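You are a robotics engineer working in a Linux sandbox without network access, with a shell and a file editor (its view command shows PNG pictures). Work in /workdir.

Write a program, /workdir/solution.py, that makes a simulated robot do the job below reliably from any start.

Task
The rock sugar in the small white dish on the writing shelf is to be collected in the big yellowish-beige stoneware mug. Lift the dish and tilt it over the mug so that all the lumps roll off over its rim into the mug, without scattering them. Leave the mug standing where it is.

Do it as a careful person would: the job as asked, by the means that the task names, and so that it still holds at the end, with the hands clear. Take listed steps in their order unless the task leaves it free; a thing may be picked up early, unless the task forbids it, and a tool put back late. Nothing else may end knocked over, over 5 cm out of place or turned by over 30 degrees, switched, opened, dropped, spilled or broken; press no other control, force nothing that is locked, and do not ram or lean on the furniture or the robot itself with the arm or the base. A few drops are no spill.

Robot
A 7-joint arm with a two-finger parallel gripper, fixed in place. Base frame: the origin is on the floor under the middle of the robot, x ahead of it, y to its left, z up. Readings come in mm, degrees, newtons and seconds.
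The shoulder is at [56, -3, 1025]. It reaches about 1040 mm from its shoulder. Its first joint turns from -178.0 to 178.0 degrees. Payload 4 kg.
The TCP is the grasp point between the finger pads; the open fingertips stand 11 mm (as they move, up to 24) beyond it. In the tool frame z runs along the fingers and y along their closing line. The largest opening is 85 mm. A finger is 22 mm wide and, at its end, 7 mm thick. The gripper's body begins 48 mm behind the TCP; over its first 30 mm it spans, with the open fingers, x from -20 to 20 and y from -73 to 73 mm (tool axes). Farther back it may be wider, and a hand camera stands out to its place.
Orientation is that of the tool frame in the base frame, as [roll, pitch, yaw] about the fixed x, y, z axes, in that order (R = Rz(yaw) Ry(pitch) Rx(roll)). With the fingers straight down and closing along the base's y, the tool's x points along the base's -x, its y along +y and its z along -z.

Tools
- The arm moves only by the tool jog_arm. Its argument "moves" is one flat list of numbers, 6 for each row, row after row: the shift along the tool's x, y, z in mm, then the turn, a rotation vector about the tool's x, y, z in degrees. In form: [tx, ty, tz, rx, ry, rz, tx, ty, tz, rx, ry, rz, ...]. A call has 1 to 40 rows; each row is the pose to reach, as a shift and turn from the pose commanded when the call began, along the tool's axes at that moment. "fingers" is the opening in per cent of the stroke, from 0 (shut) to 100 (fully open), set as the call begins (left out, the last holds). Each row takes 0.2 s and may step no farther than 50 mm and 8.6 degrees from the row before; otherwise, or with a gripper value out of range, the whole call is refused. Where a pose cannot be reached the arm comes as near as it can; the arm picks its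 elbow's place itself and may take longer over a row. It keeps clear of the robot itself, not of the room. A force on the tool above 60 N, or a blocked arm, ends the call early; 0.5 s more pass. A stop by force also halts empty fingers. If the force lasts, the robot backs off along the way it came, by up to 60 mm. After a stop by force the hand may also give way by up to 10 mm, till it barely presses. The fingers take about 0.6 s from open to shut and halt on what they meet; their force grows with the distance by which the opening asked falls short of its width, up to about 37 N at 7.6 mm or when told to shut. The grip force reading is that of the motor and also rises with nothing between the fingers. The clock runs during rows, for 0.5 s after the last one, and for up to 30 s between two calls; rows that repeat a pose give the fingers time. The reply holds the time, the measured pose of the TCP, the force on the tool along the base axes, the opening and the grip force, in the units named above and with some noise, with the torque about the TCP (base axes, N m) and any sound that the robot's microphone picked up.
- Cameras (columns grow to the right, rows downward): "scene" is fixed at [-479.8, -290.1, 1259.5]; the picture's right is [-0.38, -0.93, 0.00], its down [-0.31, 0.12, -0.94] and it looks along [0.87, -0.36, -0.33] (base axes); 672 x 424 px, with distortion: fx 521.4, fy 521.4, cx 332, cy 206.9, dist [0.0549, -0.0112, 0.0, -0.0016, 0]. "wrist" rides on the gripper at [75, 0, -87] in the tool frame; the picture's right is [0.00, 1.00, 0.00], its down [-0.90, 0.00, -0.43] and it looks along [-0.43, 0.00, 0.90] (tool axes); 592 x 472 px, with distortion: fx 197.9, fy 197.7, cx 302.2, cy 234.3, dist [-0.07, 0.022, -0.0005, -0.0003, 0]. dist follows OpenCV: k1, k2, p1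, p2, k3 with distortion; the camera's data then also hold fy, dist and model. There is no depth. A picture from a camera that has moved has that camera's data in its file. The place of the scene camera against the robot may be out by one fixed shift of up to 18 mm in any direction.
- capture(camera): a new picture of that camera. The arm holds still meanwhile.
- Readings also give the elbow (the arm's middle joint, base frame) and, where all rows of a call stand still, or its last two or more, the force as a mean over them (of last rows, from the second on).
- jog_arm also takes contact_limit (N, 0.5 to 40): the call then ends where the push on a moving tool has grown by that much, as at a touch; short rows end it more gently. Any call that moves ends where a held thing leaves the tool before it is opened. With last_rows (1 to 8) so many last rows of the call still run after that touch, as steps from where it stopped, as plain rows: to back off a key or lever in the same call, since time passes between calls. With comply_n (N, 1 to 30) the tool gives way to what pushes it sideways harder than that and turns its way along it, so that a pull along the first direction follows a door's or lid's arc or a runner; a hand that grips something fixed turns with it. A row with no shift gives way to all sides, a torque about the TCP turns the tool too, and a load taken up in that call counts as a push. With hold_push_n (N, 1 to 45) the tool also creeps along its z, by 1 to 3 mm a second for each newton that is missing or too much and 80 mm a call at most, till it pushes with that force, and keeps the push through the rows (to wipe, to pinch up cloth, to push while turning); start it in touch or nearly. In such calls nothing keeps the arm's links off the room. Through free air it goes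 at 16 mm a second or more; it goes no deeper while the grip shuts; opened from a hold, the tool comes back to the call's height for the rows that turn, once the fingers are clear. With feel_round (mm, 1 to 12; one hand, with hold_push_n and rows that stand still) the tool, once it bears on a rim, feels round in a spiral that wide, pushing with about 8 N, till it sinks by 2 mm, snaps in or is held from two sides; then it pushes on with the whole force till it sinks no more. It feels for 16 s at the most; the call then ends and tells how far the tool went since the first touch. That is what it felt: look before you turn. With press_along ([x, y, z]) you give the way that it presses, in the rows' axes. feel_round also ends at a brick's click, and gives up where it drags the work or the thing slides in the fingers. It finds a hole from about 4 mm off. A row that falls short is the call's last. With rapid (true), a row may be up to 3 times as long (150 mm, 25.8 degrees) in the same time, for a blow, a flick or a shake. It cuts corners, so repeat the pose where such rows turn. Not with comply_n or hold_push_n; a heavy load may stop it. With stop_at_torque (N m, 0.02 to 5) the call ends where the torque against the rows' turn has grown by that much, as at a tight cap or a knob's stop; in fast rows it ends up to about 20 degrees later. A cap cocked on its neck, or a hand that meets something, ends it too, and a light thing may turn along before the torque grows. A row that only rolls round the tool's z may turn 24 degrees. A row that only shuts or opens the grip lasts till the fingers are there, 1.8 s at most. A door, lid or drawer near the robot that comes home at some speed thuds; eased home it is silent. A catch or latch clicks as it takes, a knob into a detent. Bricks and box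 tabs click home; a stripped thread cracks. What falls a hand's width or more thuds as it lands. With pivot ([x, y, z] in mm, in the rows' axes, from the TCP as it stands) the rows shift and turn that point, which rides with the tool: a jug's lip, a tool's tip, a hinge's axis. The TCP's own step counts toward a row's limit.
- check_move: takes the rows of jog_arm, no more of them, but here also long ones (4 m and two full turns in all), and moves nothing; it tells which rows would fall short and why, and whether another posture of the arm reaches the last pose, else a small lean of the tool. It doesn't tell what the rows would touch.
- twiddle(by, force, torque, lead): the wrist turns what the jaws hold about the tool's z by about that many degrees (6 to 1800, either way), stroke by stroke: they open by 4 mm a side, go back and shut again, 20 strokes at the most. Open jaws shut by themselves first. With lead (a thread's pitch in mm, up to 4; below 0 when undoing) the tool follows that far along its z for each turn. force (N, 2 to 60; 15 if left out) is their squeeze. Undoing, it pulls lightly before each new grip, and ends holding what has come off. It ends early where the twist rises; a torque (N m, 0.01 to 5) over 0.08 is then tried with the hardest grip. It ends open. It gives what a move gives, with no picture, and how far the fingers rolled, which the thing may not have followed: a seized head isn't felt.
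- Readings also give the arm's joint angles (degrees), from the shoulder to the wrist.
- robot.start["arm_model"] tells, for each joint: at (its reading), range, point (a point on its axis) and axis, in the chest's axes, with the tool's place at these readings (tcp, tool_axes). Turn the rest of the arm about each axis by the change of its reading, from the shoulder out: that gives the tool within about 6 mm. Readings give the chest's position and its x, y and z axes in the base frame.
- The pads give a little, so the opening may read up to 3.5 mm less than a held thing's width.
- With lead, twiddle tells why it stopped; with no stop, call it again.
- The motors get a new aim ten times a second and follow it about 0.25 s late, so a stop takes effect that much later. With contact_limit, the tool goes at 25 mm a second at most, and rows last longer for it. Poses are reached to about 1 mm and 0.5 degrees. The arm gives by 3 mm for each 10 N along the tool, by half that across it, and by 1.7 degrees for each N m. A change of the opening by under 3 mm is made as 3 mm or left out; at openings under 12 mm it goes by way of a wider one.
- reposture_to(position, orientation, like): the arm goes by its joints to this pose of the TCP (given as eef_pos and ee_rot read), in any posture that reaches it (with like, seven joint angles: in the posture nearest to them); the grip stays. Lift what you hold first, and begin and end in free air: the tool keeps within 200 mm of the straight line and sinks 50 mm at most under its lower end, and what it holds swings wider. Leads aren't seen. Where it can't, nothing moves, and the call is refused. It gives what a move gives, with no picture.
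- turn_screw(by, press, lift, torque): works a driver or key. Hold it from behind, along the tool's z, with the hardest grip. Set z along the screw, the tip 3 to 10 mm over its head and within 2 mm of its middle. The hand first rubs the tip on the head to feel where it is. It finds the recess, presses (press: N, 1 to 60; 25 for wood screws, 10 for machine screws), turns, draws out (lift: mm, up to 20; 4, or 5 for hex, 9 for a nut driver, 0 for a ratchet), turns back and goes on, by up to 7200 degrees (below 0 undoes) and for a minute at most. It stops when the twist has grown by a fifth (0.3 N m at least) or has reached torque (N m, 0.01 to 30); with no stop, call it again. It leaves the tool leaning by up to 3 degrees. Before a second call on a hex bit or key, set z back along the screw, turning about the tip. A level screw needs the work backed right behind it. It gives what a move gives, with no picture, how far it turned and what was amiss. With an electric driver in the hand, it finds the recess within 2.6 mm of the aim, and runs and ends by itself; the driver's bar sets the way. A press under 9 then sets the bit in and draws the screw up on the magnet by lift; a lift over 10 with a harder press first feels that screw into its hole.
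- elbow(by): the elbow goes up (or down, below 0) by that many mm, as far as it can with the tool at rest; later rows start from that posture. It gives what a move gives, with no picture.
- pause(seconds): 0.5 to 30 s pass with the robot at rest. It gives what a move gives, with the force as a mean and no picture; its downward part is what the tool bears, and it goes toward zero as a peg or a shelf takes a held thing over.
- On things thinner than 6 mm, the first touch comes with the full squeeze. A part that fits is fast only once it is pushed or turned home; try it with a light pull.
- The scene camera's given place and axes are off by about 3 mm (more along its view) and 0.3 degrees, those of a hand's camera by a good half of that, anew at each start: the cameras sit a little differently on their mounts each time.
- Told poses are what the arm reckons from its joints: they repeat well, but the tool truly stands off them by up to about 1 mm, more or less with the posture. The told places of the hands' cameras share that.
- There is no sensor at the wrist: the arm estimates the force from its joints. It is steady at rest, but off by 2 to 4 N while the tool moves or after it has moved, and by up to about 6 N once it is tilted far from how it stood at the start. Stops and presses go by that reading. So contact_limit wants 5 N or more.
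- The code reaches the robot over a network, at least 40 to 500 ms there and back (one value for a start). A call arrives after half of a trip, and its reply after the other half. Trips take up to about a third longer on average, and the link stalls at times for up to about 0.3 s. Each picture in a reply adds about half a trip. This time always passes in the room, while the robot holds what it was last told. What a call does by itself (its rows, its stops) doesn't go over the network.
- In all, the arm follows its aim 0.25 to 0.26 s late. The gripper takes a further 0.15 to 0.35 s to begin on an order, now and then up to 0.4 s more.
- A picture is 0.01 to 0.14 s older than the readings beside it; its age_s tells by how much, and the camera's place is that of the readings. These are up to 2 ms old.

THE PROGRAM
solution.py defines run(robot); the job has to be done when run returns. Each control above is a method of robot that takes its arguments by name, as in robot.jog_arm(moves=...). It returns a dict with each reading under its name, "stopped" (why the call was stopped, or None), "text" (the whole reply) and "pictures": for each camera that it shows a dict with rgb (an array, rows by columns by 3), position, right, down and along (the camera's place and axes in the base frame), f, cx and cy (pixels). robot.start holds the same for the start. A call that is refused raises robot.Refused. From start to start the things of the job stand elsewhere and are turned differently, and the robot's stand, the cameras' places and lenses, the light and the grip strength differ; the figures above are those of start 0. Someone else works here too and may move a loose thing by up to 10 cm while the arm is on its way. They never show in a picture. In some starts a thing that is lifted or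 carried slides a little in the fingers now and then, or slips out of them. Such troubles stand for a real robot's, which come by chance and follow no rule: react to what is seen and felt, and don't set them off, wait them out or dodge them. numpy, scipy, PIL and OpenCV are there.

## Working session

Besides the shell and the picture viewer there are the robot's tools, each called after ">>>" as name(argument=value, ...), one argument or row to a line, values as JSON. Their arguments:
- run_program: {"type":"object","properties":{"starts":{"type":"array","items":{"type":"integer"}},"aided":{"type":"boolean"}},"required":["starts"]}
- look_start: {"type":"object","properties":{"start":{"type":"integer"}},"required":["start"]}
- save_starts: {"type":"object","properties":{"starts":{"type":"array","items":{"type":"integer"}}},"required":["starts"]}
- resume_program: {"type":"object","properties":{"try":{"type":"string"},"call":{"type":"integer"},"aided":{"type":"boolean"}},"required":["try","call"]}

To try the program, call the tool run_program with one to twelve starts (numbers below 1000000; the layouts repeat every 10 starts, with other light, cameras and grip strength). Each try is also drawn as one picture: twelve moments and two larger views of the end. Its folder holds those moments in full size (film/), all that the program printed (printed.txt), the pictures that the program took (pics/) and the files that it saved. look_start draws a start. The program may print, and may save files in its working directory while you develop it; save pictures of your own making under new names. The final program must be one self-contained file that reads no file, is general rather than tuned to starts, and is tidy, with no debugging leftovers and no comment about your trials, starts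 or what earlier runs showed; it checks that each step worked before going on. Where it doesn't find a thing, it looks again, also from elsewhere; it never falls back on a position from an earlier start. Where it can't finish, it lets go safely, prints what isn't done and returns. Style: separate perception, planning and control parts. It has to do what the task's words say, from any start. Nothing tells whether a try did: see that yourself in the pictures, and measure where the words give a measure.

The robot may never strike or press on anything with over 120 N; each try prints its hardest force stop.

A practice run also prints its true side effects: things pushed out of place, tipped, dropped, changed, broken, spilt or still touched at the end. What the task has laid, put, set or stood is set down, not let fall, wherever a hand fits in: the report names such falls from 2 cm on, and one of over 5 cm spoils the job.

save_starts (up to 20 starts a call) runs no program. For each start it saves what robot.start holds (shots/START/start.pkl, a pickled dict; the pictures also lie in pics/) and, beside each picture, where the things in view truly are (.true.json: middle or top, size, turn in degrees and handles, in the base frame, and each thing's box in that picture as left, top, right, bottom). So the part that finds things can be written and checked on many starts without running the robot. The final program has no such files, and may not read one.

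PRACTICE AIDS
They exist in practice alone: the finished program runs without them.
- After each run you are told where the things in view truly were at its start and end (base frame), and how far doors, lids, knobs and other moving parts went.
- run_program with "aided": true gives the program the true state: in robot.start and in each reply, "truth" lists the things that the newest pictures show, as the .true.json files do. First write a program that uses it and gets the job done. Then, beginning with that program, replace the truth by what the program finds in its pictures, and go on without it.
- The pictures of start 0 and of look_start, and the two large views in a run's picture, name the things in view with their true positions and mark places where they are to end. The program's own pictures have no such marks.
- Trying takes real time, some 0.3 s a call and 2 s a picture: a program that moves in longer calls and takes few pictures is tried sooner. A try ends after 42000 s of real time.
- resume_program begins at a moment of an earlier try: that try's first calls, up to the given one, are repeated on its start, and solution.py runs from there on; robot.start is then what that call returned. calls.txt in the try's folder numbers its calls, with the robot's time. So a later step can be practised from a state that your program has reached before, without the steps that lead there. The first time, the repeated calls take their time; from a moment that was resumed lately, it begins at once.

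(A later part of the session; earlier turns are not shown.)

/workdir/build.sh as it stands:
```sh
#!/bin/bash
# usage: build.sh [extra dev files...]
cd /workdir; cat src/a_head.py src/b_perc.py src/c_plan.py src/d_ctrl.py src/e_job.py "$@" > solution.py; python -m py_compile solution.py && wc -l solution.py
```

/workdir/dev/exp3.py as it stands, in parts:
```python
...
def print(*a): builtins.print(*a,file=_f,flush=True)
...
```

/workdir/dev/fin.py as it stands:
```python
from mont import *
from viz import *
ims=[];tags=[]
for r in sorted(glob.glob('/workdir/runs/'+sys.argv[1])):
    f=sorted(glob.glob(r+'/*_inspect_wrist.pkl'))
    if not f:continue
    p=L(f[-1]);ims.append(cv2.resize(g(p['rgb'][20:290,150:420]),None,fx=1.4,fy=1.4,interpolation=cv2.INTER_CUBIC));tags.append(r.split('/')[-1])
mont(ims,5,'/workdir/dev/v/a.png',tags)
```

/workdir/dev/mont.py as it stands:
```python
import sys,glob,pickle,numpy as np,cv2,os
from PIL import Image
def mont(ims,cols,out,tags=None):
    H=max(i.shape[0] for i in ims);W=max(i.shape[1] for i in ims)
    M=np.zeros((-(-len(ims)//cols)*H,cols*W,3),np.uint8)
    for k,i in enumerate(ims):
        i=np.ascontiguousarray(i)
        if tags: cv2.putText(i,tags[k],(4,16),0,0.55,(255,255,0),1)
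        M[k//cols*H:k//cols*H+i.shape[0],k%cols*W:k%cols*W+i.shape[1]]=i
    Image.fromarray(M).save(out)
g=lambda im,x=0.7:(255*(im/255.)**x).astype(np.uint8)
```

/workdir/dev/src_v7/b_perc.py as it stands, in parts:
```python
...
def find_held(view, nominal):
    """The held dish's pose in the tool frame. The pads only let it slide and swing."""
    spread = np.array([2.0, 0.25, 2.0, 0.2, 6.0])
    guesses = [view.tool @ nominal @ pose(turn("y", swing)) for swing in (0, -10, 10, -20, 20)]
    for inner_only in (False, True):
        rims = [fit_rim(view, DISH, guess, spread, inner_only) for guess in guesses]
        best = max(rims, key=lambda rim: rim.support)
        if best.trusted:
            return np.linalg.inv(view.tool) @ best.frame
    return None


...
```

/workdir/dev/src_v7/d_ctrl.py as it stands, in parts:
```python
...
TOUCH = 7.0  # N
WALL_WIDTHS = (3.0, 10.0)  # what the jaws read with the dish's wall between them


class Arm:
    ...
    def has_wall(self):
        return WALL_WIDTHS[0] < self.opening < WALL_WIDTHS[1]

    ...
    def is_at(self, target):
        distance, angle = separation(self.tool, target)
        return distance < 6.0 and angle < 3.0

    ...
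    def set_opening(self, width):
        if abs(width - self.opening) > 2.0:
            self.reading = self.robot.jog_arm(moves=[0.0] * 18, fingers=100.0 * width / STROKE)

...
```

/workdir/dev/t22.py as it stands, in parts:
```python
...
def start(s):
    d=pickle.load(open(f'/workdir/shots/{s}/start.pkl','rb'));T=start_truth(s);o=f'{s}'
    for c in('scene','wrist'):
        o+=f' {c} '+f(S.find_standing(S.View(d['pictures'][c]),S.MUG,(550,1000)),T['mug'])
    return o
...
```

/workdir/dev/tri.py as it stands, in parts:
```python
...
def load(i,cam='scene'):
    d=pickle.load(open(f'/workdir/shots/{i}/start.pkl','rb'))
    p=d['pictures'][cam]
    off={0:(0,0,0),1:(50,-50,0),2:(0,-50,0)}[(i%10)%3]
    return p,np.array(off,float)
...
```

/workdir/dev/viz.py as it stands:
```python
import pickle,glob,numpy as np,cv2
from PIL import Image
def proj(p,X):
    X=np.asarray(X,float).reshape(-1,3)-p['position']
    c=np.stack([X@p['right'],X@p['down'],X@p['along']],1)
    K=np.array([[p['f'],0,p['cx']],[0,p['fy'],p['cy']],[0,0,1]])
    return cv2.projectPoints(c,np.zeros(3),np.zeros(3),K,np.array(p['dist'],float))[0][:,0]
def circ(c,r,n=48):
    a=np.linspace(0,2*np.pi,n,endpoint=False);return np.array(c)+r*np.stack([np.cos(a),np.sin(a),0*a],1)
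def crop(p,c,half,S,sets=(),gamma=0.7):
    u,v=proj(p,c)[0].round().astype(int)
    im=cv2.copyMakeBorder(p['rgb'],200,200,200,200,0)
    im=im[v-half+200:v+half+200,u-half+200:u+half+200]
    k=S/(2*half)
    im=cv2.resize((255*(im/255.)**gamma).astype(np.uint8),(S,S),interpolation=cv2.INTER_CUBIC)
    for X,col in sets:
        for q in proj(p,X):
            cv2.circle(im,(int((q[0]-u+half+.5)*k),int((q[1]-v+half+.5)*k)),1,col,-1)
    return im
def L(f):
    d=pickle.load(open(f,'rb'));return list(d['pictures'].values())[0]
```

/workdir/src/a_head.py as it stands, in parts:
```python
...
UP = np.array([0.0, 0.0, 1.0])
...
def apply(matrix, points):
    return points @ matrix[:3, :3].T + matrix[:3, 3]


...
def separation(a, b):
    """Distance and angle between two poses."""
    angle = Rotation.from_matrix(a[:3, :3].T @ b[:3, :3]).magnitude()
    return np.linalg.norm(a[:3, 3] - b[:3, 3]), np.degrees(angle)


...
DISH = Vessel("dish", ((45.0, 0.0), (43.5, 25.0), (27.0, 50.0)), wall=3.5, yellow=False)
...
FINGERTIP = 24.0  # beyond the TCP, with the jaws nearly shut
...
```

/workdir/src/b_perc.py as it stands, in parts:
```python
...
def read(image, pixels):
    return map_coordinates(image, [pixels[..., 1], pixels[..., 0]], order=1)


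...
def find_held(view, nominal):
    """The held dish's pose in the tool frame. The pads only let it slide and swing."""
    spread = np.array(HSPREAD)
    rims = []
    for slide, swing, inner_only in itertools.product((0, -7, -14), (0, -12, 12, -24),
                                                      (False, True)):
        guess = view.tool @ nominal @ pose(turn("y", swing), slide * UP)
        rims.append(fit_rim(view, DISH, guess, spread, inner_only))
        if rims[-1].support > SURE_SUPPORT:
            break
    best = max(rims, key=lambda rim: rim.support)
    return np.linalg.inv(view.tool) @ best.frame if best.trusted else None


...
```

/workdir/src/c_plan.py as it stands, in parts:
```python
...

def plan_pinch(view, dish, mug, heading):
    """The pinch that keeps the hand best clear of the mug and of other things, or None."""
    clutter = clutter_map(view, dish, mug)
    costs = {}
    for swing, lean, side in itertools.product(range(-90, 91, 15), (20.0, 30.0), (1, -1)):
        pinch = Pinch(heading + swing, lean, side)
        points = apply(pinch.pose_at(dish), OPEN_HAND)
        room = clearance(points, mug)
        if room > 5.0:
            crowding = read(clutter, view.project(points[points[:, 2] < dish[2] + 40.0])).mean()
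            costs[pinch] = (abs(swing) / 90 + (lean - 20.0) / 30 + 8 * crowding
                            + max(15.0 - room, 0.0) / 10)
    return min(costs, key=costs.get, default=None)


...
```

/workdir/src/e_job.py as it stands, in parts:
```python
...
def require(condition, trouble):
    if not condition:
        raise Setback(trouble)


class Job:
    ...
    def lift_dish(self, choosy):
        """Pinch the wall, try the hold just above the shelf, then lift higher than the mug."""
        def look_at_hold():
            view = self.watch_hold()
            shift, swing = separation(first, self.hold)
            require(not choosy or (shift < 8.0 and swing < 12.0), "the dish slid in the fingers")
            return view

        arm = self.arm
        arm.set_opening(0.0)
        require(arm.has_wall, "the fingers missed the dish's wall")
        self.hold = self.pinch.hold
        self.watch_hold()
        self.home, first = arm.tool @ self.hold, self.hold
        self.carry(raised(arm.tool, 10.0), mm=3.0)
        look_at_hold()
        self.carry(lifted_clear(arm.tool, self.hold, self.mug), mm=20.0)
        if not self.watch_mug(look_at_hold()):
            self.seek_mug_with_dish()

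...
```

```bash
cd /workdir; python - <<'E'
p='src/b_perc.py';s=open(p).read()
s=s.replace("spread = np.array(HSPREAD)","spread = np.array([2.0, 0.25, 2.0, 0.2, 6.0])")
open(p,'w').write(s)
p='src/c_plan.py';s=open(p).read()
s=s.replace('''def plan_pinch(''','''def grip_depth(hold):
    """How far the fingertips reach under the held dish's rim."""
    return -apply(np.linalg.inv(hold), FINGERTIP * UP)[2]


def plan_pinch(''')
open(p,'w').write(s)
p='src/d_ctrl.py';s=open(p).read()
s=s.replace('''WALL_WIDTHS = (3.0, 10.0)  # what the jaws read with the dish's wall between them
''','''EMPTY_WIDTH = 2.5  # up to which the shut jaws hold nothing
''').replace('''        return WALL_WIDTHS[0] < self.opening < WALL_WIDTHS[1]''','''        return self.opening > EMPTY_WIDTH''').replace('distance < 6.0 and angle < 3.0','distance < 8.0 and angle < 3.0')
open(p,'w').write(s)
p='src/e_job.py';s=open(p).read()
s=s.replace('''            shift, swing = separation(first, self.hold)
            require(not choosy or (shift < 8.0 and swing < 12.0), "the dish slid in the fingers")
''','''            slide, swing = grip_depth(first) - grip_depth(self.hold), separation(first, self.hold)[1]
            require(not choosy or (slide < 6.5 and swing < 12.0), "the dish slid in the fingers")
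''')
s=s.replace('''        require(arm.has_wall, "the fingers missed the dish's wall")''','''        require(arm.has_wall and arm.opening < 3 * DISH.wall, "the fingers missed the dish's wall")''')
open(p,'w').write(s)
E
cat > dev/var.py <<'E'

# ---- stress hooks: the program's belief is shifted as if the thing had been moved
import os as _os
def _case(robot):
    import zlib
    return None
def _once(name,fn,before=False):
    orig=getattr(Job,name);state={'done':False}
    def g(self,*a,**k):
        if before and not state['done']:state['done']=True;fn(self)
        o=orig(self,*a,**k)
        if not before and not state['done']:state['done']=True;fn(self)
        return o
    setattr(Job,name,g)
def _shift(what,d):
    def f(self):setattr(self,what,getattr(self,what)+np.array(d,float));print('shifted',what,d)
    return f
def _empty(self):
    self.arm.set_opening(0.0);print('empty width',self.arm.opening);self.arm.set_opening(85)
_CASES={
 'a':lambda:(_once('search',_empty),_once('survey',_shift('dish',(-30,25,0)))),
 'b':lambda:_once('survey',_shift('mug',(-60,-50,0))),
 'c':lambda:_once('lift_dish',_shift('mug',(-70,40,0)),before=True),
 'd':lambda:_once('lift_dish',_shift('mug',(-60,50,0))),
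 'e':lambda:_once('lift_dish',_shift('mug',(15,-15,0))),
 'f':lambda:_once('lift_dish',_shift('mug',(50,-70,0))),
}
_run0=run
def run(robot):
    import pickle
    key=int(round(robot.start['eef_pos'][0]*10))
    for c,s in CASEMAP.items():
        if int(round(pickle.load(open(f'/workdir/shots/{s}/start.pkl','rb'))['eef_pos'][0]*10))==key:
            print('case',c);_CASES[c]()
    _run0(robot)
CASEMAP=dict(a=100,b=101,c=102,d=103,e=104,f=105)
E
python - <<'E'
import pickle
print({s:pickle.load(open(f'/workdir/shots/{s}/start.pkl','rb'))['eef_pos'] for s in range(100,110)})
E
```

```text
{100: [15.9, -375.9, 1104.9], 101: [110.9, -359.0, 1105.4], 102: [283.6, -247.2, 1181.7], 103: [-108.7, -360.0, 1174.4], 104: [16.8, -376.5, 1104.6], 105: [-114.8, -358.0, 1105.1], 106: [-18.8, -375.7, 1158.9], 107: [343.0, -290.5, 1129.4], 108: [-8.1, -375.8, 1105.3], 109: [277.9, -253.7, 1191.3]}
```

```bash
cd /workdir; python - <<'E'
s=open('dev/var.py').read()
s=s[:s.index('_run0=run')]+'''_run0=run
CASEMAP=dict(a=15.9,b=110.9,c=283.6,d=-108.7,e=16.8,f=-114.8)
def run(robot):
    c=min(CASEMAP,key=lambda c:abs(CASEMAP[c]-robot.start['eef_pos'][0]))
    print('case',c);_CASES[c]()
    _run0(robot)
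'''
open('dev/var.py','w').write(s)
E
./build.sh dev/var.py dev/spy.py
```

```text
976 solution.py
```

>>> run_program(
  starts=[100,101,102,103,104,105],
  aided=true,
)

```text
start 100: the program ran to its end; ended at 98 s after 48 calls; force stops 0; side effects: none; picture: runs/014_start100/film.png
truly, at the start (base frame, mm): sugar dish middle [200.0, -620.0, 745.0], turned -90.0 degrees; stoneware mug middle [74.0, -704.0, 787.0], turned -165.0 degrees
truly, at the end (base frame, mm): sugar dish middle [200.0, -620.0, 745.0], turned -87.0 degrees; stoneware mug middle [74.0, -704.0, 787.0], turned -165.0 degrees; pencil middle [148.0, -834.0, 809.0], turned -29.0 degrees; pen middle [200.0, -836.0, 795.0], turned -152.0 degrees; marker pen middle [177.0, -833.0, 791.0], turned 17.0 degrees; pen middle [151.0, -865.0, 795.0], turned 29.0 degrees; pencil middle [203.0, -865.0, 809.0], turned 150.0 degrees; booklet middle [369.0, -757.0, 786.0], turned -173.0 degrees; booklet middle [370.0, -759.0, 782.0], turned -173.0 degrees; envelope middle [-79.0, -755.0, 742.0], turned 7.0 degrees; envelope middle [-80.0, -753.0, 741.0], turned 1.0 degrees; pen pot middle [175.0, -850.0, 769.0], turned -90.0 degrees; booklet middle [-77.0, -754.0, 737.0], turned 1.0 degrees; booklet middle [-71.0, -750.0, 729.0], turned -3.0 degrees; pen middle [174.0, -878.0, 795.0], turned 91.0 degrees; letter middle [380.0, -770.0, 789.0], its own corners [[434.0, -596.0, 789.0], [234.0, -661.0, 789.0], [326.0, -944.0, 786.0], [525.0, -879.0, 785.0]], 100% lying open
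case a
empty width 0.0
shifted dish (-30, 25, 0)
Attempt 1: the dish is not where it was.
Done: the sugar is in the mug and the dish is back in its place.

start 101: the program ran to its end; ended at 103 s after 47 calls; force stops 0; side effects: none; picture: runs/014_start101/film.png
truly, at the start (base frame, mm): sugar dish middle [250.0, -670.0, 745.0], turned -90.0 degrees; stoneware mug middle [124.0, -754.0, 787.0], turned -165.0 degrees
truly, at the end (base frame, mm): sugar dish middle [247.0, -669.0, 745.0], turned -88.0 degrees; stoneware mug middle [124.0, -754.0, 787.0], turned -165.0 degrees; pencil middle [198.0, -884.0, 809.0], turned -29.0 degrees; pen middle [250.0, -886.0, 795.0], turned -152.0 degrees; marker pen middle [227.0, -883.0, 791.0], turned 17.0 degrees; pen middle [201.0, -915.0, 795.0], turned 29.0 degrees; pencil middle [253.0, -915.0, 809.0], turned 150.0 degrees; envelope middle [-29.0, -805.0, 742.0], turned 7.0 degrees; envelope middle [-30.0, -803.0, 741.0], turned 1.0 degrees; booklet middle [-27.0, -804.0, 737.0], turned 1.0 degrees; booklet middle [-21.0, -800.0, 729.0], turned -3.0 degrees; booklet middle [419.0, -807.0, 786.0], turned -173.0 degrees; envelope middle [-29.0, -804.0, 732.0], turned 7.0 degrees; booklet middle [420.0, -809.0, 782.0], turned -173.0 degrees; pen pot middle [225.0, -900.0, 769.0], turned -90.0 degrees; booklet middle [-20.0, -805.0, 722.0], turned 0.0 degrees
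case b
shifted mug (-60, -50, 0)
Attempt 1: the mug is not where it was.
Done: the sugar is in the mug and the dish is back in its place.

start 102: the program ran to its end; ended at 86 s after 41 calls; force stops 0; side effects: none; picture: runs/014_start102/film.png
truly, at the start (base frame, mm): sugar dish middle [200.0, -670.0, 745.0], turned -90.0 degrees; stoneware mug middle [74.0, -754.0, 787.0], turned -165.0 degrees
truly, at the end (base frame, mm): sugar dish middle [206.0, -664.0, 745.0], turned -84.0 degrees; stoneware mug middle [74.0, -754.0, 787.0], turned -165.0 degrees; pencil middle [148.0, -884.0, 809.0], turned -29.0 degrees; pen middle [200.0, -886.0, 795.0], turned -152.0 degrees; marker pen middle [177.0, -883.0, 791.0], turned 17.0 degrees; pencil middle [203.0, -915.0, 809.0], turned 150.0 degrees; pen middle [151.0, -915.0, 795.0], turned 29.0 degrees; booklet middle [369.0, -807.0, 786.0], turned -173.0 degrees; booklet middle [370.0, -809.0, 782.0], turned -173.0 degrees; pen pot middle [175.0, -900.0, 769.0], turned -90.0 degrees; envelope middle [-79.0, -805.0, 742.0], turned 7.0 degrees; envelope middle [-80.0, -803.0, 741.0], turned 1.0 degrees; letter middle [380.0, -820.0, 789.0], its own corners [[434.0, -646.0, 789.0], [234.0, -711.0, 789.0], [326.0, -994.0, 786.0], [525.0, -929.0, 785.0]], 100% lying open; pen middle [174.0, -928.0, 795.0], turned 91.0 degrees; booklet middle [-77.0, -804.0, 737.0], turned 1.0 degrees; booklet middle [-71.0, -800.0, 729.0], turned -3.0 degrees
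case c
shifted mug (-70, 40, 0)
Done: the sugar is in the mug and the dish is back in its place.

start 103: the program ran to its end; ended at 108 s after 47 calls; force stops 0; side effects: none; picture: runs/014_start103/film.png
truly, at the start (base frame, mm): sugar dish middle [200.0, -620.0, 745.0], turned -90.0 degrees; stoneware mug middle [74.0, -704.0, 787.0], turned -165.0 degrees; crumpled wrapper middle [-418.0, -591.0, 1151.0], turned -180.0 degrees
truly, at the end (base frame, mm): sugar dish middle [199.0, -620.0, 745.0], turned -89.0 degrees; stoneware mug middle [74.0, -704.0, 787.0], turned -165.0 degrees; pencil middle [148.0, -834.0, 809.0], turned -29.0 degrees; pen middle [200.0, -836.0, 795.0], turned -152.0 degrees; marker pen middle [178.0, -833.0, 791.0], turned 17.0 degrees; pen middle [151.0, -865.0, 795.0], turned 29.0 degrees; pencil middle [203.0, -865.0, 809.0], turned 150.0 degrees; booklet middle [370.0, -757.0, 786.0], turned -173.0 degrees; booklet middle [370.0, -759.0, 782.0], turned -173.0 degrees; envelope middle [-79.0, -755.0, 742.0], turned 7.0 degrees; envelope middle [-80.0, -753.0, 741.0], turned 1.0 degrees; pen pot middle [176.0, -850.0, 769.0], turned -90.0 degrees; booklet middle [-76.0, -754.0, 737.0], turned 1.0 degrees; booklet middle [-71.0, -750.0, 729.0], turned -3.0 degrees; pen middle [174.0, -878.0, 795.0], turned 91.0 degrees; letter middle [380.0, -770.0, 789.0], its own corners [[434.0, -596.0, 789.0], [234.0, -661.0, 789.0], [326.0, -944.0, 786.0], [525.0, -879.0, 785.0]], 100% lying open
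case d
shifted mug (-60, 50, 0)
Done: the sugar is in the mug and the dish is back in its place.

start 104: the program ran to its end; ended at 112 s after 47 calls; force stops 0; side effects: none; picture: runs/014_start104/film.png
truly, at the start (base frame, mm): sugar dish middle [250.0, -670.0, 745.0], turned -90.0 degrees; stoneware mug middle [124.0, -754.0, 787.0], turned -165.0 degrees
truly, at the end (base frame, mm): sugar dish middle [248.0, -670.0, 745.0], turned -89.0 degrees; stoneware mug middle [124.0, -754.0, 787.0], turned -165.0 degrees; pencil middle [198.0, -884.0, 809.0], turned -29.0 degrees; pen middle [250.0, -886.0, 795.0], turned -152.0 degrees; marker pen middle [227.0, -883.0, 791.0], turned 17.0 degrees; pen middle [201.0, -915.0, 795.0], turned 29.0 degrees; pencil middle [253.0, -915.0, 809.0], turned 150.0 degrees; envelope middle [-29.0, -805.0, 742.0], turned 7.0 degrees; envelope middle [-30.0, -803.0, 741.0], turned 1.0 degrees; booklet middle [-27.0, -804.0, 737.0], turned 1.0 degrees; booklet middle [-21.0, -800.0, 729.0], turned -3.0 degrees; booklet middle [419.0, -807.0, 786.0], turned -173.0 degrees; envelope middle [-29.0, -804.0, 732.0], turned 7.0 degrees; pen pot middle [225.0, -900.0, 769.0], turned -90.0 degrees; booklet middle [420.0, -809.0, 782.0], turned -173.0 degrees; pen middle [224.0, -928.0, 795.0], turned 91.0 degrees
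case e
shifted mug (15, -15, 0)
Done: the sugar is in the mug and the dish is back in its place.

start 105: the program ran to its end; ended at 123 s after 68 calls; force stops 0; side effects: none; picture: runs/014_start105/film.png
truly, at the start (base frame, mm): sugar dish middle [200.0, -670.0, 745.0], turned -90.0 degrees; stoneware mug middle [74.0, -754.0, 787.0], turned -165.0 degrees; crumpled wrapper middle [-418.0, -641.0, 1151.0], turned 180.0 degrees
truly, at the end (base frame, mm): sugar dish middle [197.0, -672.0, 745.0], turned -91.0 degrees; stoneware mug middle [74.0, -754.0, 787.0], turned -165.0 degrees; pencil middle [148.0, -884.0, 809.0], turned -29.0 degrees; pen middle [200.0, -886.0, 795.0], turned -152.0 degrees; marker pen middle [177.0, -883.0, 791.0], turned 17.0 degrees; pen middle [151.0, -915.0, 795.0], turned 29.0 degrees; pencil middle [203.0, -915.0, 809.0], turned 150.0 degrees; booklet middle [369.0, -807.0, 786.0], turned -173.0 degrees; booklet middle [370.0, -809.0, 782.0], turned -173.0 degrees; envelope middle [-79.0, -805.0, 742.0], turned 7.0 degrees; envelope middle [-80.0, -803.0, 741.0], turned 1.0 degrees; pen pot middle [175.0, -900.0, 769.0], turned -90.0 degrees; booklet middle [-77.0, -804.0, 737.0], turned 1.0 degrees; pen middle [174.0, -928.0, 795.0], turned 91.0 degrees; booklet middle [-71.0, -800.0, 729.0], turned -3.0 degrees; letter middle [380.0, -820.0, 789.0], its own corners [[434.0, -646.0, 789.0], [234.0, -711.0, 789.0], [326.0, -994.0, 786.0], [525.0, -929.0, 785.0]], 100% lying open
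case f
shifted mug (50, -70, 0)
Attempt 1: the arm did not get through with the dish.
Done: the sugar is in the mug and the dish is back in its place.
```

```bash
cd /workdir/dev; R=$(ls ../runs | tail -1 | cut -c1-3); python summ.py "${R}_*"; python fin.py "${R}_*"
```

```text
014_start100 pinch ['0,20.0,1', '-15,20.0,1'] dz ['774.4', '771.1'] held 0/1 -1/0 -1/-0 -1/1 -0/-0 -1/-0 -1/0 w ['0.0'] 0.0 sh ['0.0', '0.2397'] sup 0.85/1.00T 0.30/0.82T 0.79/1.00T 0.98/0.83T 0.99/0.74T 0.80/1.00T 0.87/0.58T 0.75/1.00T J ['-52  80  42 113 -30 -93  98'] None: 1
      true [ -3.6 -40.9  21.5] 1 | [ -4.2 -40.1  22.5] 59 | [ -4.6 -40.3  21.7] 2 ws 0.0 6.3 6.1 6.1 6.1 6.1 6.1 6.1 6.1 6.1 6.1 6.1 6.1 6.1
014_start101 pinch ['-0,20.0,1', '-15,20.0,1'] dz ['773.5', '771.6'] held 0/-0 -1/1 -2/0 -1/0 -2/1 -1/0 -1/0 w ['6.3'] 5.9 sh ['0.0', '0.5218'] sup 0.12/1.00F 0.83/1.00T 1.00/0.84T 0.97/0.75T 0.78/1.00T 0.96/0.62T 0.86/1.00T J ['-56  76  35 104 -23 -90 109'] None: 1
      true [ -3.6 -40.2  22.3] 1 | [ -4.5 -39.8  23.1] 59 | [ -4.8 -39.8  22.7] 2 ws 6.3 5.9 5.9 5.9 5.9 5.9 5.9 5.9 5.9 5.9 5.9 5.9 5.9 5.9
014_start102 pinch ['-15,20.0,1'] dz ['770.3', '768.8'] held 5/-0 2/3 0/-2 2/-3 3/-3 2/-7 1/-6 1/-16 w ['6.7'] 4.1 sh ['0.0', '0.6323'] sup 0.77/1.00T 1.00/0.83T 0.94/0.75T 0.00/1.00F 0.77/1.00T 0.84/0.56T 0.71/1.00T J ['-73  72  16 102 -14 -98 125'] None: 1
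      true [ -3.3 -40.4  18.5] 0 | [ -3.6 -39.9  21.3] 4 | [ -0.5 -39.9  20.5] 10 ws 6.7 6.4 6.1 6.1 6.1 6.1 6.1 6.1 6.1 5.5 5.5 5.5 4.1 4.1
014_start103 pinch ['-15,20.0,1'] dz ['769.5', '767.3'] held -0/3 -2/2 -2/1 -1/3 -2/-0 -1/1 -2/2 -2/1 -2/1 w ['6.7'] 6.4 sh ['0.0001', '0.4628'] sup 0.80/1.00T 1.00/0.83T 0.96/0.75T 0.78/1.00T 0.19/0.60F 0.84/1.00T 0.88/0.60T 0.76/1.00T J [' -56   82   36  110  -33 -101  105'] None: 2
      true [ -1.9 -40.5  18.2] 0 | [ -5.3 -39.6  18.6] 59 | [ -3.2 -38.9  18.6] 2 ws 6.7 6.4 6.4 6.4 6.4 6.4 6.4 6.4 6.4 6.4 6.4 6.4 6.4 6.4 6.4 6.4 6.4 6.4
014_start104 pinch ['-15,20.0,1'] dz ['772.6', '770.6'] held 2/1 -0/1 0/0 1/2 0/-1 1/2 0/-0 0/0 -0/-0 w ['6.0'] 5.6 sh ['0.0', '0.6662'] sup 0.89/1.00T 1.00/0.82T 0.99/0.74T 0.83/1.00T 0.00/0.57T 0.82/1.00T 0.82/0.59T 0.83/1.00T J ['-54  81  39 101 -30 -92 108'] None: 1
      true [ -3.1 -39.   20.3] 1 | [ -5.7 -39.6  20.6] 59 | [ -3.8 -38.8  20.4] 1 ws 6.0 5.6 5.6 5.6 5.6 5.6 5.6 5.6 5.6 5.6 5.6 5.6 5.6 5.6 5.6 5.6 5.6 5.6
014_start105 pinch ['-15,20.0,1', '-15,20.0,1'] dz ['775.4', '772.8', '775.5', '773.2'] held 3/1 -0/1 0/-0 0/-0 -0/0 4/1 -1/1 -1/-0 -1/1 -1/0 -0/-0 -1/1 w ['5.9'] 5.9 sh ['0.0', '0.5111'] sup 0.88/1.00T 1.00/0.82T 0.98/0.75T 0.82/1.00T 0.17/1.00F 0.88/1.00T 1.00/0.82T 0.99/0.74T 0.81/1.00T 0.82/0.56T 0.88/1.00T J ['-52  81  46 105 -29 -85  99'] None: 2
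      true [ -4.1 -40.6  22.4] 0 | [ -4.6 -39.8  23.3] 2 | [ -4.9 -40.4  24.2] 2 ws 5.9 5.9 5.9 5.9 5.9 5.9 5.9 5.9 5.9 5.9 5.9 5.9 5.9 5.9 5.9 5.9 5.9 5.9 5.9 5.9 5.9 5.9 5.9 5.9
        33.7 pour/go_over_mug/carry {'moves': 9} [  99.1 -815.8  930.6] w 5.9 F [ 0.   0.2 -0.9] [-88  74 -10   2   9  84   3]  out of reach, approached as far as the arm can: row 9 (row 9: joint 4 at its end (1 is at the shoulder); short by 6.0 mm and 0.0 degrees)
      check pour/go_over_mug/can_follow {'stopped': None, 'text': 'would fall short: row 35, 36, 37, 38, 39, 40 (row 35: joint 2, 5 at its end (1 is at the shoulder); short by 5.0 mm and 3.0 degrees; another posture of the arm reaches the last pose)', 'would fall short': 'row 35, 36, 37, 38, 39, 40 (row 35: joint 2, 5 at its end (1 is
        35.4 pour/go_over_mug/carry {'moves': 4} [  98.8 -816.3  930.4] w 5.9 F [-1.1 -1.5 -1.2] [-88  74 -10   2   8  84   5]  out of reach, approached as far as the arm can: row 1 (row 1: joint 4 at its end (1 is at the shoulder); short by 3.0 mm and 2.0 degrees)
```

View /workdir/dev/v/a.png

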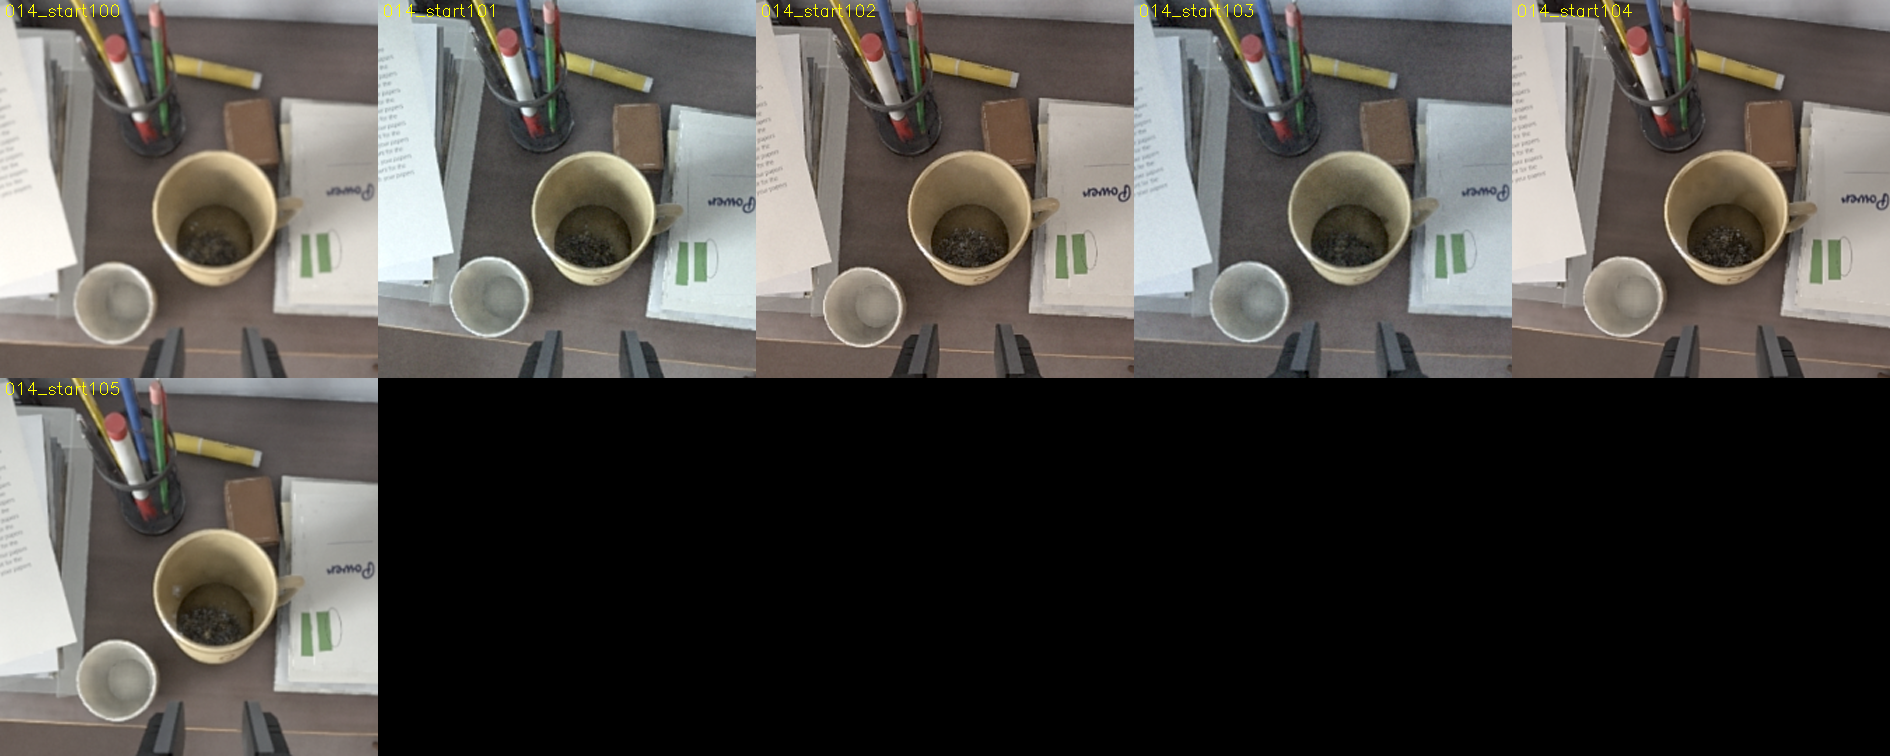

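```bash
cd /workdir; cat build.sh; wc -l src/*.py; cat src/a_head.py src/b_perc.py
```

```text
#!/bin/bash
# usage: build.sh [extra dev files...]
cd /workdir; cat src/a_head.py src/b_perc.py src/c_plan.py src/d_ctrl.py src/e_job.py "$@" > solution.py; python -m py_compile solution.py && wc -l solution.py
  132 src/a_head.py
  258 src/b_perc.py
  139 src/c_plan.py
   79 src/d_ctrl.py
  291 src/e_job.py
  899 total
"""Pour the rock sugar from the small white dish into the big stoneware mug.

The hand camera finds the round rims of both vessels. The dish is wider than the
jaws, so it is pinched by its wall, tilted about its lip over the mug until it is
seen to be empty, and set back in its place.

Lengths are in mm and angles in degrees. A pose is a 4 x 4 matrix. A vessel's own
frame lies in the middle of its rim, with z up along its axis.
"""
import itertools
from dataclasses import dataclass

import cv2
import numpy as np
from scipy.ndimage import map_coordinates
from scipy.optimize import least_squares
from scipy.spatial.transform import Rotation

# ------------------------------------------------------------------ geometry

UP = np.array([0.0, 0.0, 1.0])


def pose(rotation=np.eye(3), position=(0.0, 0.0, 0.0)):
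    matrix = np.eye(4)
    matrix[:3, :3], matrix[:3, 3] = rotation, position
    return matrix


def turn(axes, angles):
    """Rotation about the named axes (capitals: each about the already turned one)."""
    return Rotation.from_euler(axes, angles, degrees=True).as_matrix()


def apply(matrix, points):
    return points @ matrix[:3, :3].T + matrix[:3, 3]


def at_height(matrix, z):
    return pose(matrix[:3, :3], (matrix[0, 3], matrix[1, 3], z))


def raised(matrix, by):
    return at_height(matrix, matrix[2, 3] + by)


def separation(a, b):
    """Distance and angle between two poses."""
    angle = Rotation.from_matrix(a[:3, :3].T @ b[:3, :3]).magnitude()
    return np.linalg.norm(a[:3, 3] - b[:3, 3]), np.degrees(angle)


def tilt_of(rotation):
    return np.degrees(np.arccos(np.clip(rotation[2, 2], -1.0, 1.0)))


def level_distance(a, b):
    return np.linalg.norm((a - b)[..., :2], axis=-1)


def direction(heading):
    return np.array([np.cos(np.radians(heading)), np.sin(np.radians(heading)), 0.0])


def circle(radius, z=0.0, count=120):
    angle = np.linspace(0.0, 2 * np.pi, count, endpoint=False)
    return np.column_stack([radius * np.cos(angle), radius * np.sin(angle), np.full(count, z)])


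@dataclass(frozen=True)
class Vessel:
    name: str
    profile: tuple  # (outer radius, depth under the rim), from the rim to the foot
    wall: float
    yellow: bool

    @property
    def radius(self):
        return self.profile[0][0]

    @property
    def height(self):
        return self.profile[-1][1]

    @property
    def outline(self):
        return np.vstack([circle(radius, -depth, 48) for radius, depth in self.profile])


DISH = Vessel("dish", ((45.0, 0.0), (43.5, 25.0), (27.0, 50.0)), wall=3.5, yellow=False)
MUG = Vessel("mug", ((49.5, 0.0), (54.0, 135.0)), wall=3.5, yellow=True)

FINGERTIP = 24.0  # beyond the TCP, with the jaws nearly shut


def block(front, back):
    """Corners of a solid between two rectangles, each given as (x range, y range, z)."""
    return np.array([(x, y, z) for xs, ys, z in (front, back) for x in xs for y in ys], float)


def finger_blocks(opening):
    """The fingers and their linkage in the tool frame."""
    inner, tip = opening / 2, FINGERTIP - 13.0 * (opening / 85.0) ** 2.5
    blocks = []
    for side in (1, -1):
        def section(half_width, near, far, z):
            return (-half_width, half_width), (side * near, side * far), z
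        blocks.append(block(section(11, inner, inner + 8, tip),
                            section(12, inner, inner + 15, tip - 40)))
        blocks.append(block(section(15, inner, inner + 27, tip - 42),
                            section(20, 0, 66 + inner / 5, -75)))
    return blocks


BODY_BLOCKS = [
    block(((-22, 22), (-68, 68), -70), ((-22, 22), (-68, 68), -100)),   # knuckles
    block(((-30, 30), (-42, 42), -55), ((-38, 38), (-42, 42), -150)),   # palm
    block(((60, 90), (-15, 15), -78), ((55, 90), (-15, 15), -115)),     # hand camera
    block(((-68, -30), (-16, 16), -100), ((-68, -30), (-16, 16), -150)),  # cable box
    block(((-47, 85), (-47, 47), -150), ((-47, 85), (-47, 47), -190)),  # flange
    block(((-47, 47), (-47, 47), -190), ((-47, 47), (-47, 47), -310)),  # wrist
]


def hand_points(opening):
    """Points that fill the whole hand, in the tool frame."""
    share = np.array(list(itertools.product(np.linspace(0, 1, 4), repeat=3)))
    corner = np.array(list(itertools.product((0, 1), repeat=3)))
    weights = np.where(corner, share[:, None], 1 - share[:, None]).prod(axis=2)
    return np.vstack([weights @ solid for solid in finger_blocks(opening) + BODY_BLOCKS])


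# ---------------------------------------------------------------- perception

YELLOW = 0.16       # share of yellow in a pixel from which it may belong to the mug
GRAIN = 0.0036      # corner strength from which a pixel counts as part of a lump
MIN_SUPPORT = 0.6   # share of a rim's visible length that has to lie on an edge
SURE_SUPPORT = 0.85  # and from which no better fit is sought


def camera_pose(picture):
    axes = np.column_stack([picture["right"], picture["down"], picture["along"]])
    return pose(Rotation.from_matrix(axes).as_matrix(), picture["position"])


def white_balanced(rgb):
    """The picture without the colour cast of its palest tenth."""
    pixels = rgb[rgb.max(axis=2) < 250]
    paleness = pixels.min(axis=1)
    cast = pixels[paleness >= np.percentile(paleness, 90)].mean(axis=0) + 1
    return rgb * (cast.mean() / cast)


class View:
    """A picture with its camera. Given the tool's pose, the fingers in it are masked."""

    def __init__(self, picture, tool=None, opening=None):
        self.tool = tool
        self.camera = camera_pose(picture)
        self.position = self.camera[:3, 3]
        self.focal = np.array([picture["f"], picture.get("fy", picture["f"])])
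        self.centre = np.array([picture["cx"], picture["cy"]])
        self.distortion = np.asarray(picture.get("dist", np.zeros(5)), float)
        rgb = white_balanced(cv2.GaussianBlur(np.asarray(picture["rgb"], np.float32), (0, 0), 0.7))
        self.grey = rgb.mean(axis=2)
        self.white = rgb.min(axis=2)
        self.pale = 100 * np.log(self.white + 12)
        self.tint = rgb[..., :2].min(axis=2) - rgb[..., 2]
        self.yellow = cv2.GaussianBlur(self.tint / (self.grey + 8), (0, 0), 1.0)
        self.clear = np.zeros(self.grey.shape, np.float32)
        self.clear[3:-3, 3:-3] = 1
        if tool is not None:
            for solid in finger_blocks(opening) + BODY_BLOCKS[:2]:
                self.hide(apply(tool, solid))

    def project(self, points):
        """Pixels of points in the base frame; far outside for those behind the camera."""
        local = (points - self.position) @ self.camera[:3, :3]
        ahead = local[..., 2] > 0.3 * np.linalg.norm(local, axis=-1)
        depth = np.where(ahead, local[..., 2], np.inf)
        x, y = local[..., 0] / depth, local[..., 1] / depth
        k1, k2, p1, p2, k3 = self.distortion
        r2 = x * x + y * y
        gain = 1 + r2 * (k1 + r2 * (k2 + r2 * k3))
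        bent = np.stack([x * gain + 2 * p1 * x * y + p2 * (r2 + 2 * x * x),
                         y * gain + 2 * p2 * x * y + p1 * (r2 + 2 * y * y)], axis=-1)
        return np.where(ahead[..., None], bent * self.focal + self.centre, -1e4)

    def covered(self, points):
        """Mask of the convex body that these points span."""
        mask = np.zeros(self.grey.shape, np.uint8)
        pixels = self.project(points)
        pixels = pixels[pixels[:, 0] > -1e4]
        if len(pixels) > 2:
            cv2.fillConvexPoly(mask, cv2.convexHull(pixels.round().astype(np.int32)), 1)
        return mask

    def hide(self, points):
        self.clear[cv2.dilate(self.covered(points), np.ones((5, 5))) > 0] = 0

    def shows(self, pixels):
        return read(self.clear, pixels) > 0.99


def read(image, pixels):
    return map_coordinates(image, [pixels[..., 1], pixels[..., 0]], order=1)


@dataclass
class Rim:
    frame: np.ndarray  # in the base frame
    support: float     # share of its visible length that lies on an edge
    visible: float     # share of its length that the picture shows

    @property
    def centre(self):
        return self.frame[:3, 3]

    @property
    def trusted(self):
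        return self.support >= MIN_SUPPORT and self.visible >= 0.35


def rim_edges(view, vessel, frame, reach, inner_only):
    """Edge pixels within `reach` pixels of a rim, with its points and their normals.

    Where the outer wall faces the camera, the rim's inner edge is the sharp one. It
    also is all round, if the background is as pale as the vessel. A background that
    is paler than the dish counts as a weaker edge.
    """
    outward = circle(1.0)
    sight = view.position - apply(frame, outward * vessel.radius)
    sight /= np.linalg.norm(sight, axis=1, keepdims=True)
    facing = np.sum(outward @ frame[:3, :3].T * sight, axis=1)
    inner = (facing > 0.1) | inner_only
    points = outward * np.where(inner, vessel.radius - vessel.wall, vessel.radius)[:, None]
    pixels = view.project(apply(frame, points))
    along = view.project(apply(frame, points + np.cross(UP, outward))) - pixels
    normals = along[:, ::-1] * (1, -1) / (np.linalg.norm(along, axis=1, keepdims=True) + 1e-9)
    normals *= np.sign(np.sum(normals * (view.project(apply(frame, 1.02 * points)) - pixels),
                              axis=1, keepdims=True))
    steps = np.arange(-reach - 0.5, reach + 0.51, 0.25)
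    lines = pixels[:, None] + steps[None, :, None] * normals[:, None]
    values = read(view.tint if vessel.yellow else view.pale, lines)
    values[inner] = -read(view.grey, lines[inner])
    fall = (values[:, :-4] - values[:, 4:]) * view.shows(lines[:, 2:-2])
    if not vessel.yellow:
        fall[~inner] = np.maximum(fall[~inner], -0.4 * fall[~inner])
    best = fall.argmax(axis=1)
    visible = view.shows(pixels)
    found = visible & (fall.max(axis=1) > 1.0) & (best > 0) & (best < fall.shape[1] - 1)
    edges = lines[np.arange(len(lines)), best + 2]
    return points[found], edges[found], normals[found], visible.mean()


def fit_rim(view, vessel, guess, spread, inner_only=False):
    """Fit a rim to the picture's edges.

    `spread` tells how far it may be expected to shift along, and tip about, the
    axes of `guess`: x, y, z in mm, then x, y in degrees.
    """
    def moved(change):
        change = change * spread
        return guess @ pose(turn("xy", change[3:]), change[:3])

    def misses(change):
        return np.sum((view.project(apply(moved(change), points)) - edges) * normals, axis=1)

    change = np.zeros(5)
    pixels_per_mm = view.focal[0] / np.linalg.norm(guess[:3, 3] - view.position)
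    for reach in (6 * max(pixels_per_mm, 1.0), 5, 3.5, 2.5, 2.5):
        points, edges, normals, visible = rim_edges(view, vessel, moved(change), reach, inner_only)
        if len(points) < 20:
            return Rim(guess, 0.0, visible)
        scale = reach / 4
        change = least_squares(
            lambda c: np.concatenate([np.arcsinh(2 * misses(c) / scale), c]), change,
            loss="soft_l1", max_nfev=30).x
    on_edge = np.sum(np.abs(misses(change)) < 1.0)
    return Rim(moved(change), on_edge / (visible * len(circle(1.0))), visible)


def has_colour_of(view, vessel, centre, if_unseen=False):
    """Whether what lies inside a level rim is yellow for the mug, or pale for the dish."""
    def around(image, share):
        pixels = view.project(circle(share * vessel.radius) + centre)
        return read(image, pixels[view.shows(pixels)])

    yellow = np.concatenate([around(view.yellow, share) for share in (0.5, 0.8, 0.95)])
    inside, outside = around(view.white, 0.95), around(view.white, 1.3)
    if min(len(inside), len(outside)) < 20:
        return if_unseen
    if vessel.yellow:
        return np.mean(yellow > YELLOW) > 0.75
    return np.mean(yellow > YELLOW) < 0.4 and np.median(inside) > 1.25 * np.percentile(outside, 25)


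def ring_candidates(view, vessel, heights, count=10):
    """Likely middles of a level rim between two heights, the likeliest first.

    Seen as if from straight above, level circles are round, and their size tells
    their height.
    """
    scale, half = 170, 380
    ticks = np.arange(-half, half + 1) / scale
    rays = np.stack([*np.meshgrid(ticks, ticks), np.full((len(ticks),) * 2, -1.0)], axis=-1)
    pixels = view.project(view.position + rays).astype(np.float32)

    def from_above(image):
        return cv2.remap(image, pixels, None, cv2.INTER_LINEAR)

    clear = cv2.erode(from_above(view.clear), np.ones((5, 5), np.uint8))
    light = cv2.GaussianBlur(from_above(view.pale), (0, 0), 0.8)
    yellow = (from_above(view.yellow) > YELLOW).astype(np.float32)
    wanted = yellow if vessel.yellow else 1 - yellow
    dy, dx = np.gradient(light)
    weight = clear / (dx * dx + dy * dy + 1.5 ** 2)
    straight, slanted = (dx * dx - dy * dy) * weight, 2 * dx * dy * weight

    drops = np.clip(view.position[2] - np.array(heights[::-1]), 80.0, None)
    largest, smallest = vessel.radius * scale / drops
    peaks = []
    for radius in np.geomspace(smallest, largest, 2 + int(np.log(largest / smallest) / 0.04)):
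        y, x = np.mgrid[-int(radius) - 4:int(radius) + 5, -int(radius) - 4:int(radius) + 5]
        ring = np.exp(-0.5 * ((np.hypot(x, y) - radius) / (0.7 + radius / 60)) ** 2)
        ring /= ring.sum()
        angle = 2 * np.arctan2(y, x)
        score = (cv2.filter2D(straight, -1, ring * np.cos(angle))
                 + cv2.filter2D(slanted, -1, ring * np.sin(angle)))
        score *= cv2.blur(wanted, (int(1.2 * radius) | 1,) * 2)
        for _ in range(3):
            _, value, _, (column, row) = cv2.minMaxLoc(score)
            drop = vessel.radius * scale / radius
            peaks.append((value, view.position + drop * rays[row, column]))
            cv2.circle(score, (column, row), int(radius / 2), 0, -1)
    peaks.sort(key=lambda peak: -peak[0])
    return [centre for value, centre in peaks[:count] if value > 0.12]


def find_standing(view, vessel, heights):
    """The middle of the vessel's rim, if the view shows it upright between two heights."""
    spread = np.array([30.0, 30.0, 30.0, 0.01, 0.01])
    rims = []
    for centre in ring_candidates(view, vessel, heights):
        rim = fit_rim(view, vessel, pose(position=centre), spread)
        if (rim.trusted and heights[0] <= rim.centre[2] <= heights[1]
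                and has_colour_of(view, vessel, rim.centre)):
            rims.append(rim)
    if not rims:
        return None
    return max(rims, key=lambda rim: rim.support * np.sqrt(rim.visible)).centre


def find_held(view, nominal):
    """The held dish's pose in the tool frame. The pads only let it slide and swing."""
    spread = np.array([2.0, 0.25, 2.0, 0.2, 6.0])
    rims = []
    for slide, swing, inner_only in itertools.product((0, -7, -14), (0, -12, 12, -24),
                                                      (False, True)):
        guess = view.tool @ nominal @ pose(turn("y", swing), slide * UP)
        rims.append(fit_rim(view, DISH, guess, spread, inner_only))
        if rims[-1].support > SURE_SUPPORT:
            break
    best = max(rims, key=lambda rim: rim.support)
    return np.linalg.inv(view.tool) @ best.frame if best.trusted else None


def find_again(view, vessel, centre):
    """The middle of a standing vessel's rim, if it is still about where it was."""
    rim = fit_rim(view, vessel, pose(position=centre), np.array([5.0, 5.0, 2.0, 0.01, 0.01]))
    return rim.centre if rim.trusted else None


def sugar_share(view, frame, radius):
    """Share of a disc that shows the grain of the lumps."""
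    disc = view.covered(apply(frame, circle(radius))) * cv2.erode(view.clear, np.ones((5, 5))) > 0
    grain = cv2.cornerMinEigenVal(np.log(view.grey + 20), 5) > GRAIN
    return grain[disc].sum() / max(disc.sum(), 1)


def clutter_map(view, dish, mug):
    """1 for the pixels that show something other than the bare shelf or the two vessels."""
    vessels = view.covered(DISH.outline * 1.1 + dish) | view.covered(MUG.outline * 1.1 + mug)
    around = view.project(circle(1.5 * DISH.radius, -DISH.height) + dish)
    shelf = np.percentile(read(view.grey, around[view.shows(around)]), 35)
    brightness = (view.grey + 10) / (shelf + 10)
    unlike = (brightness > 1.65) | (brightness < 0.4)
    return np.where(view.clear > 0, unlike & (vessels == 0), 0.5).astype(np.float32)
```

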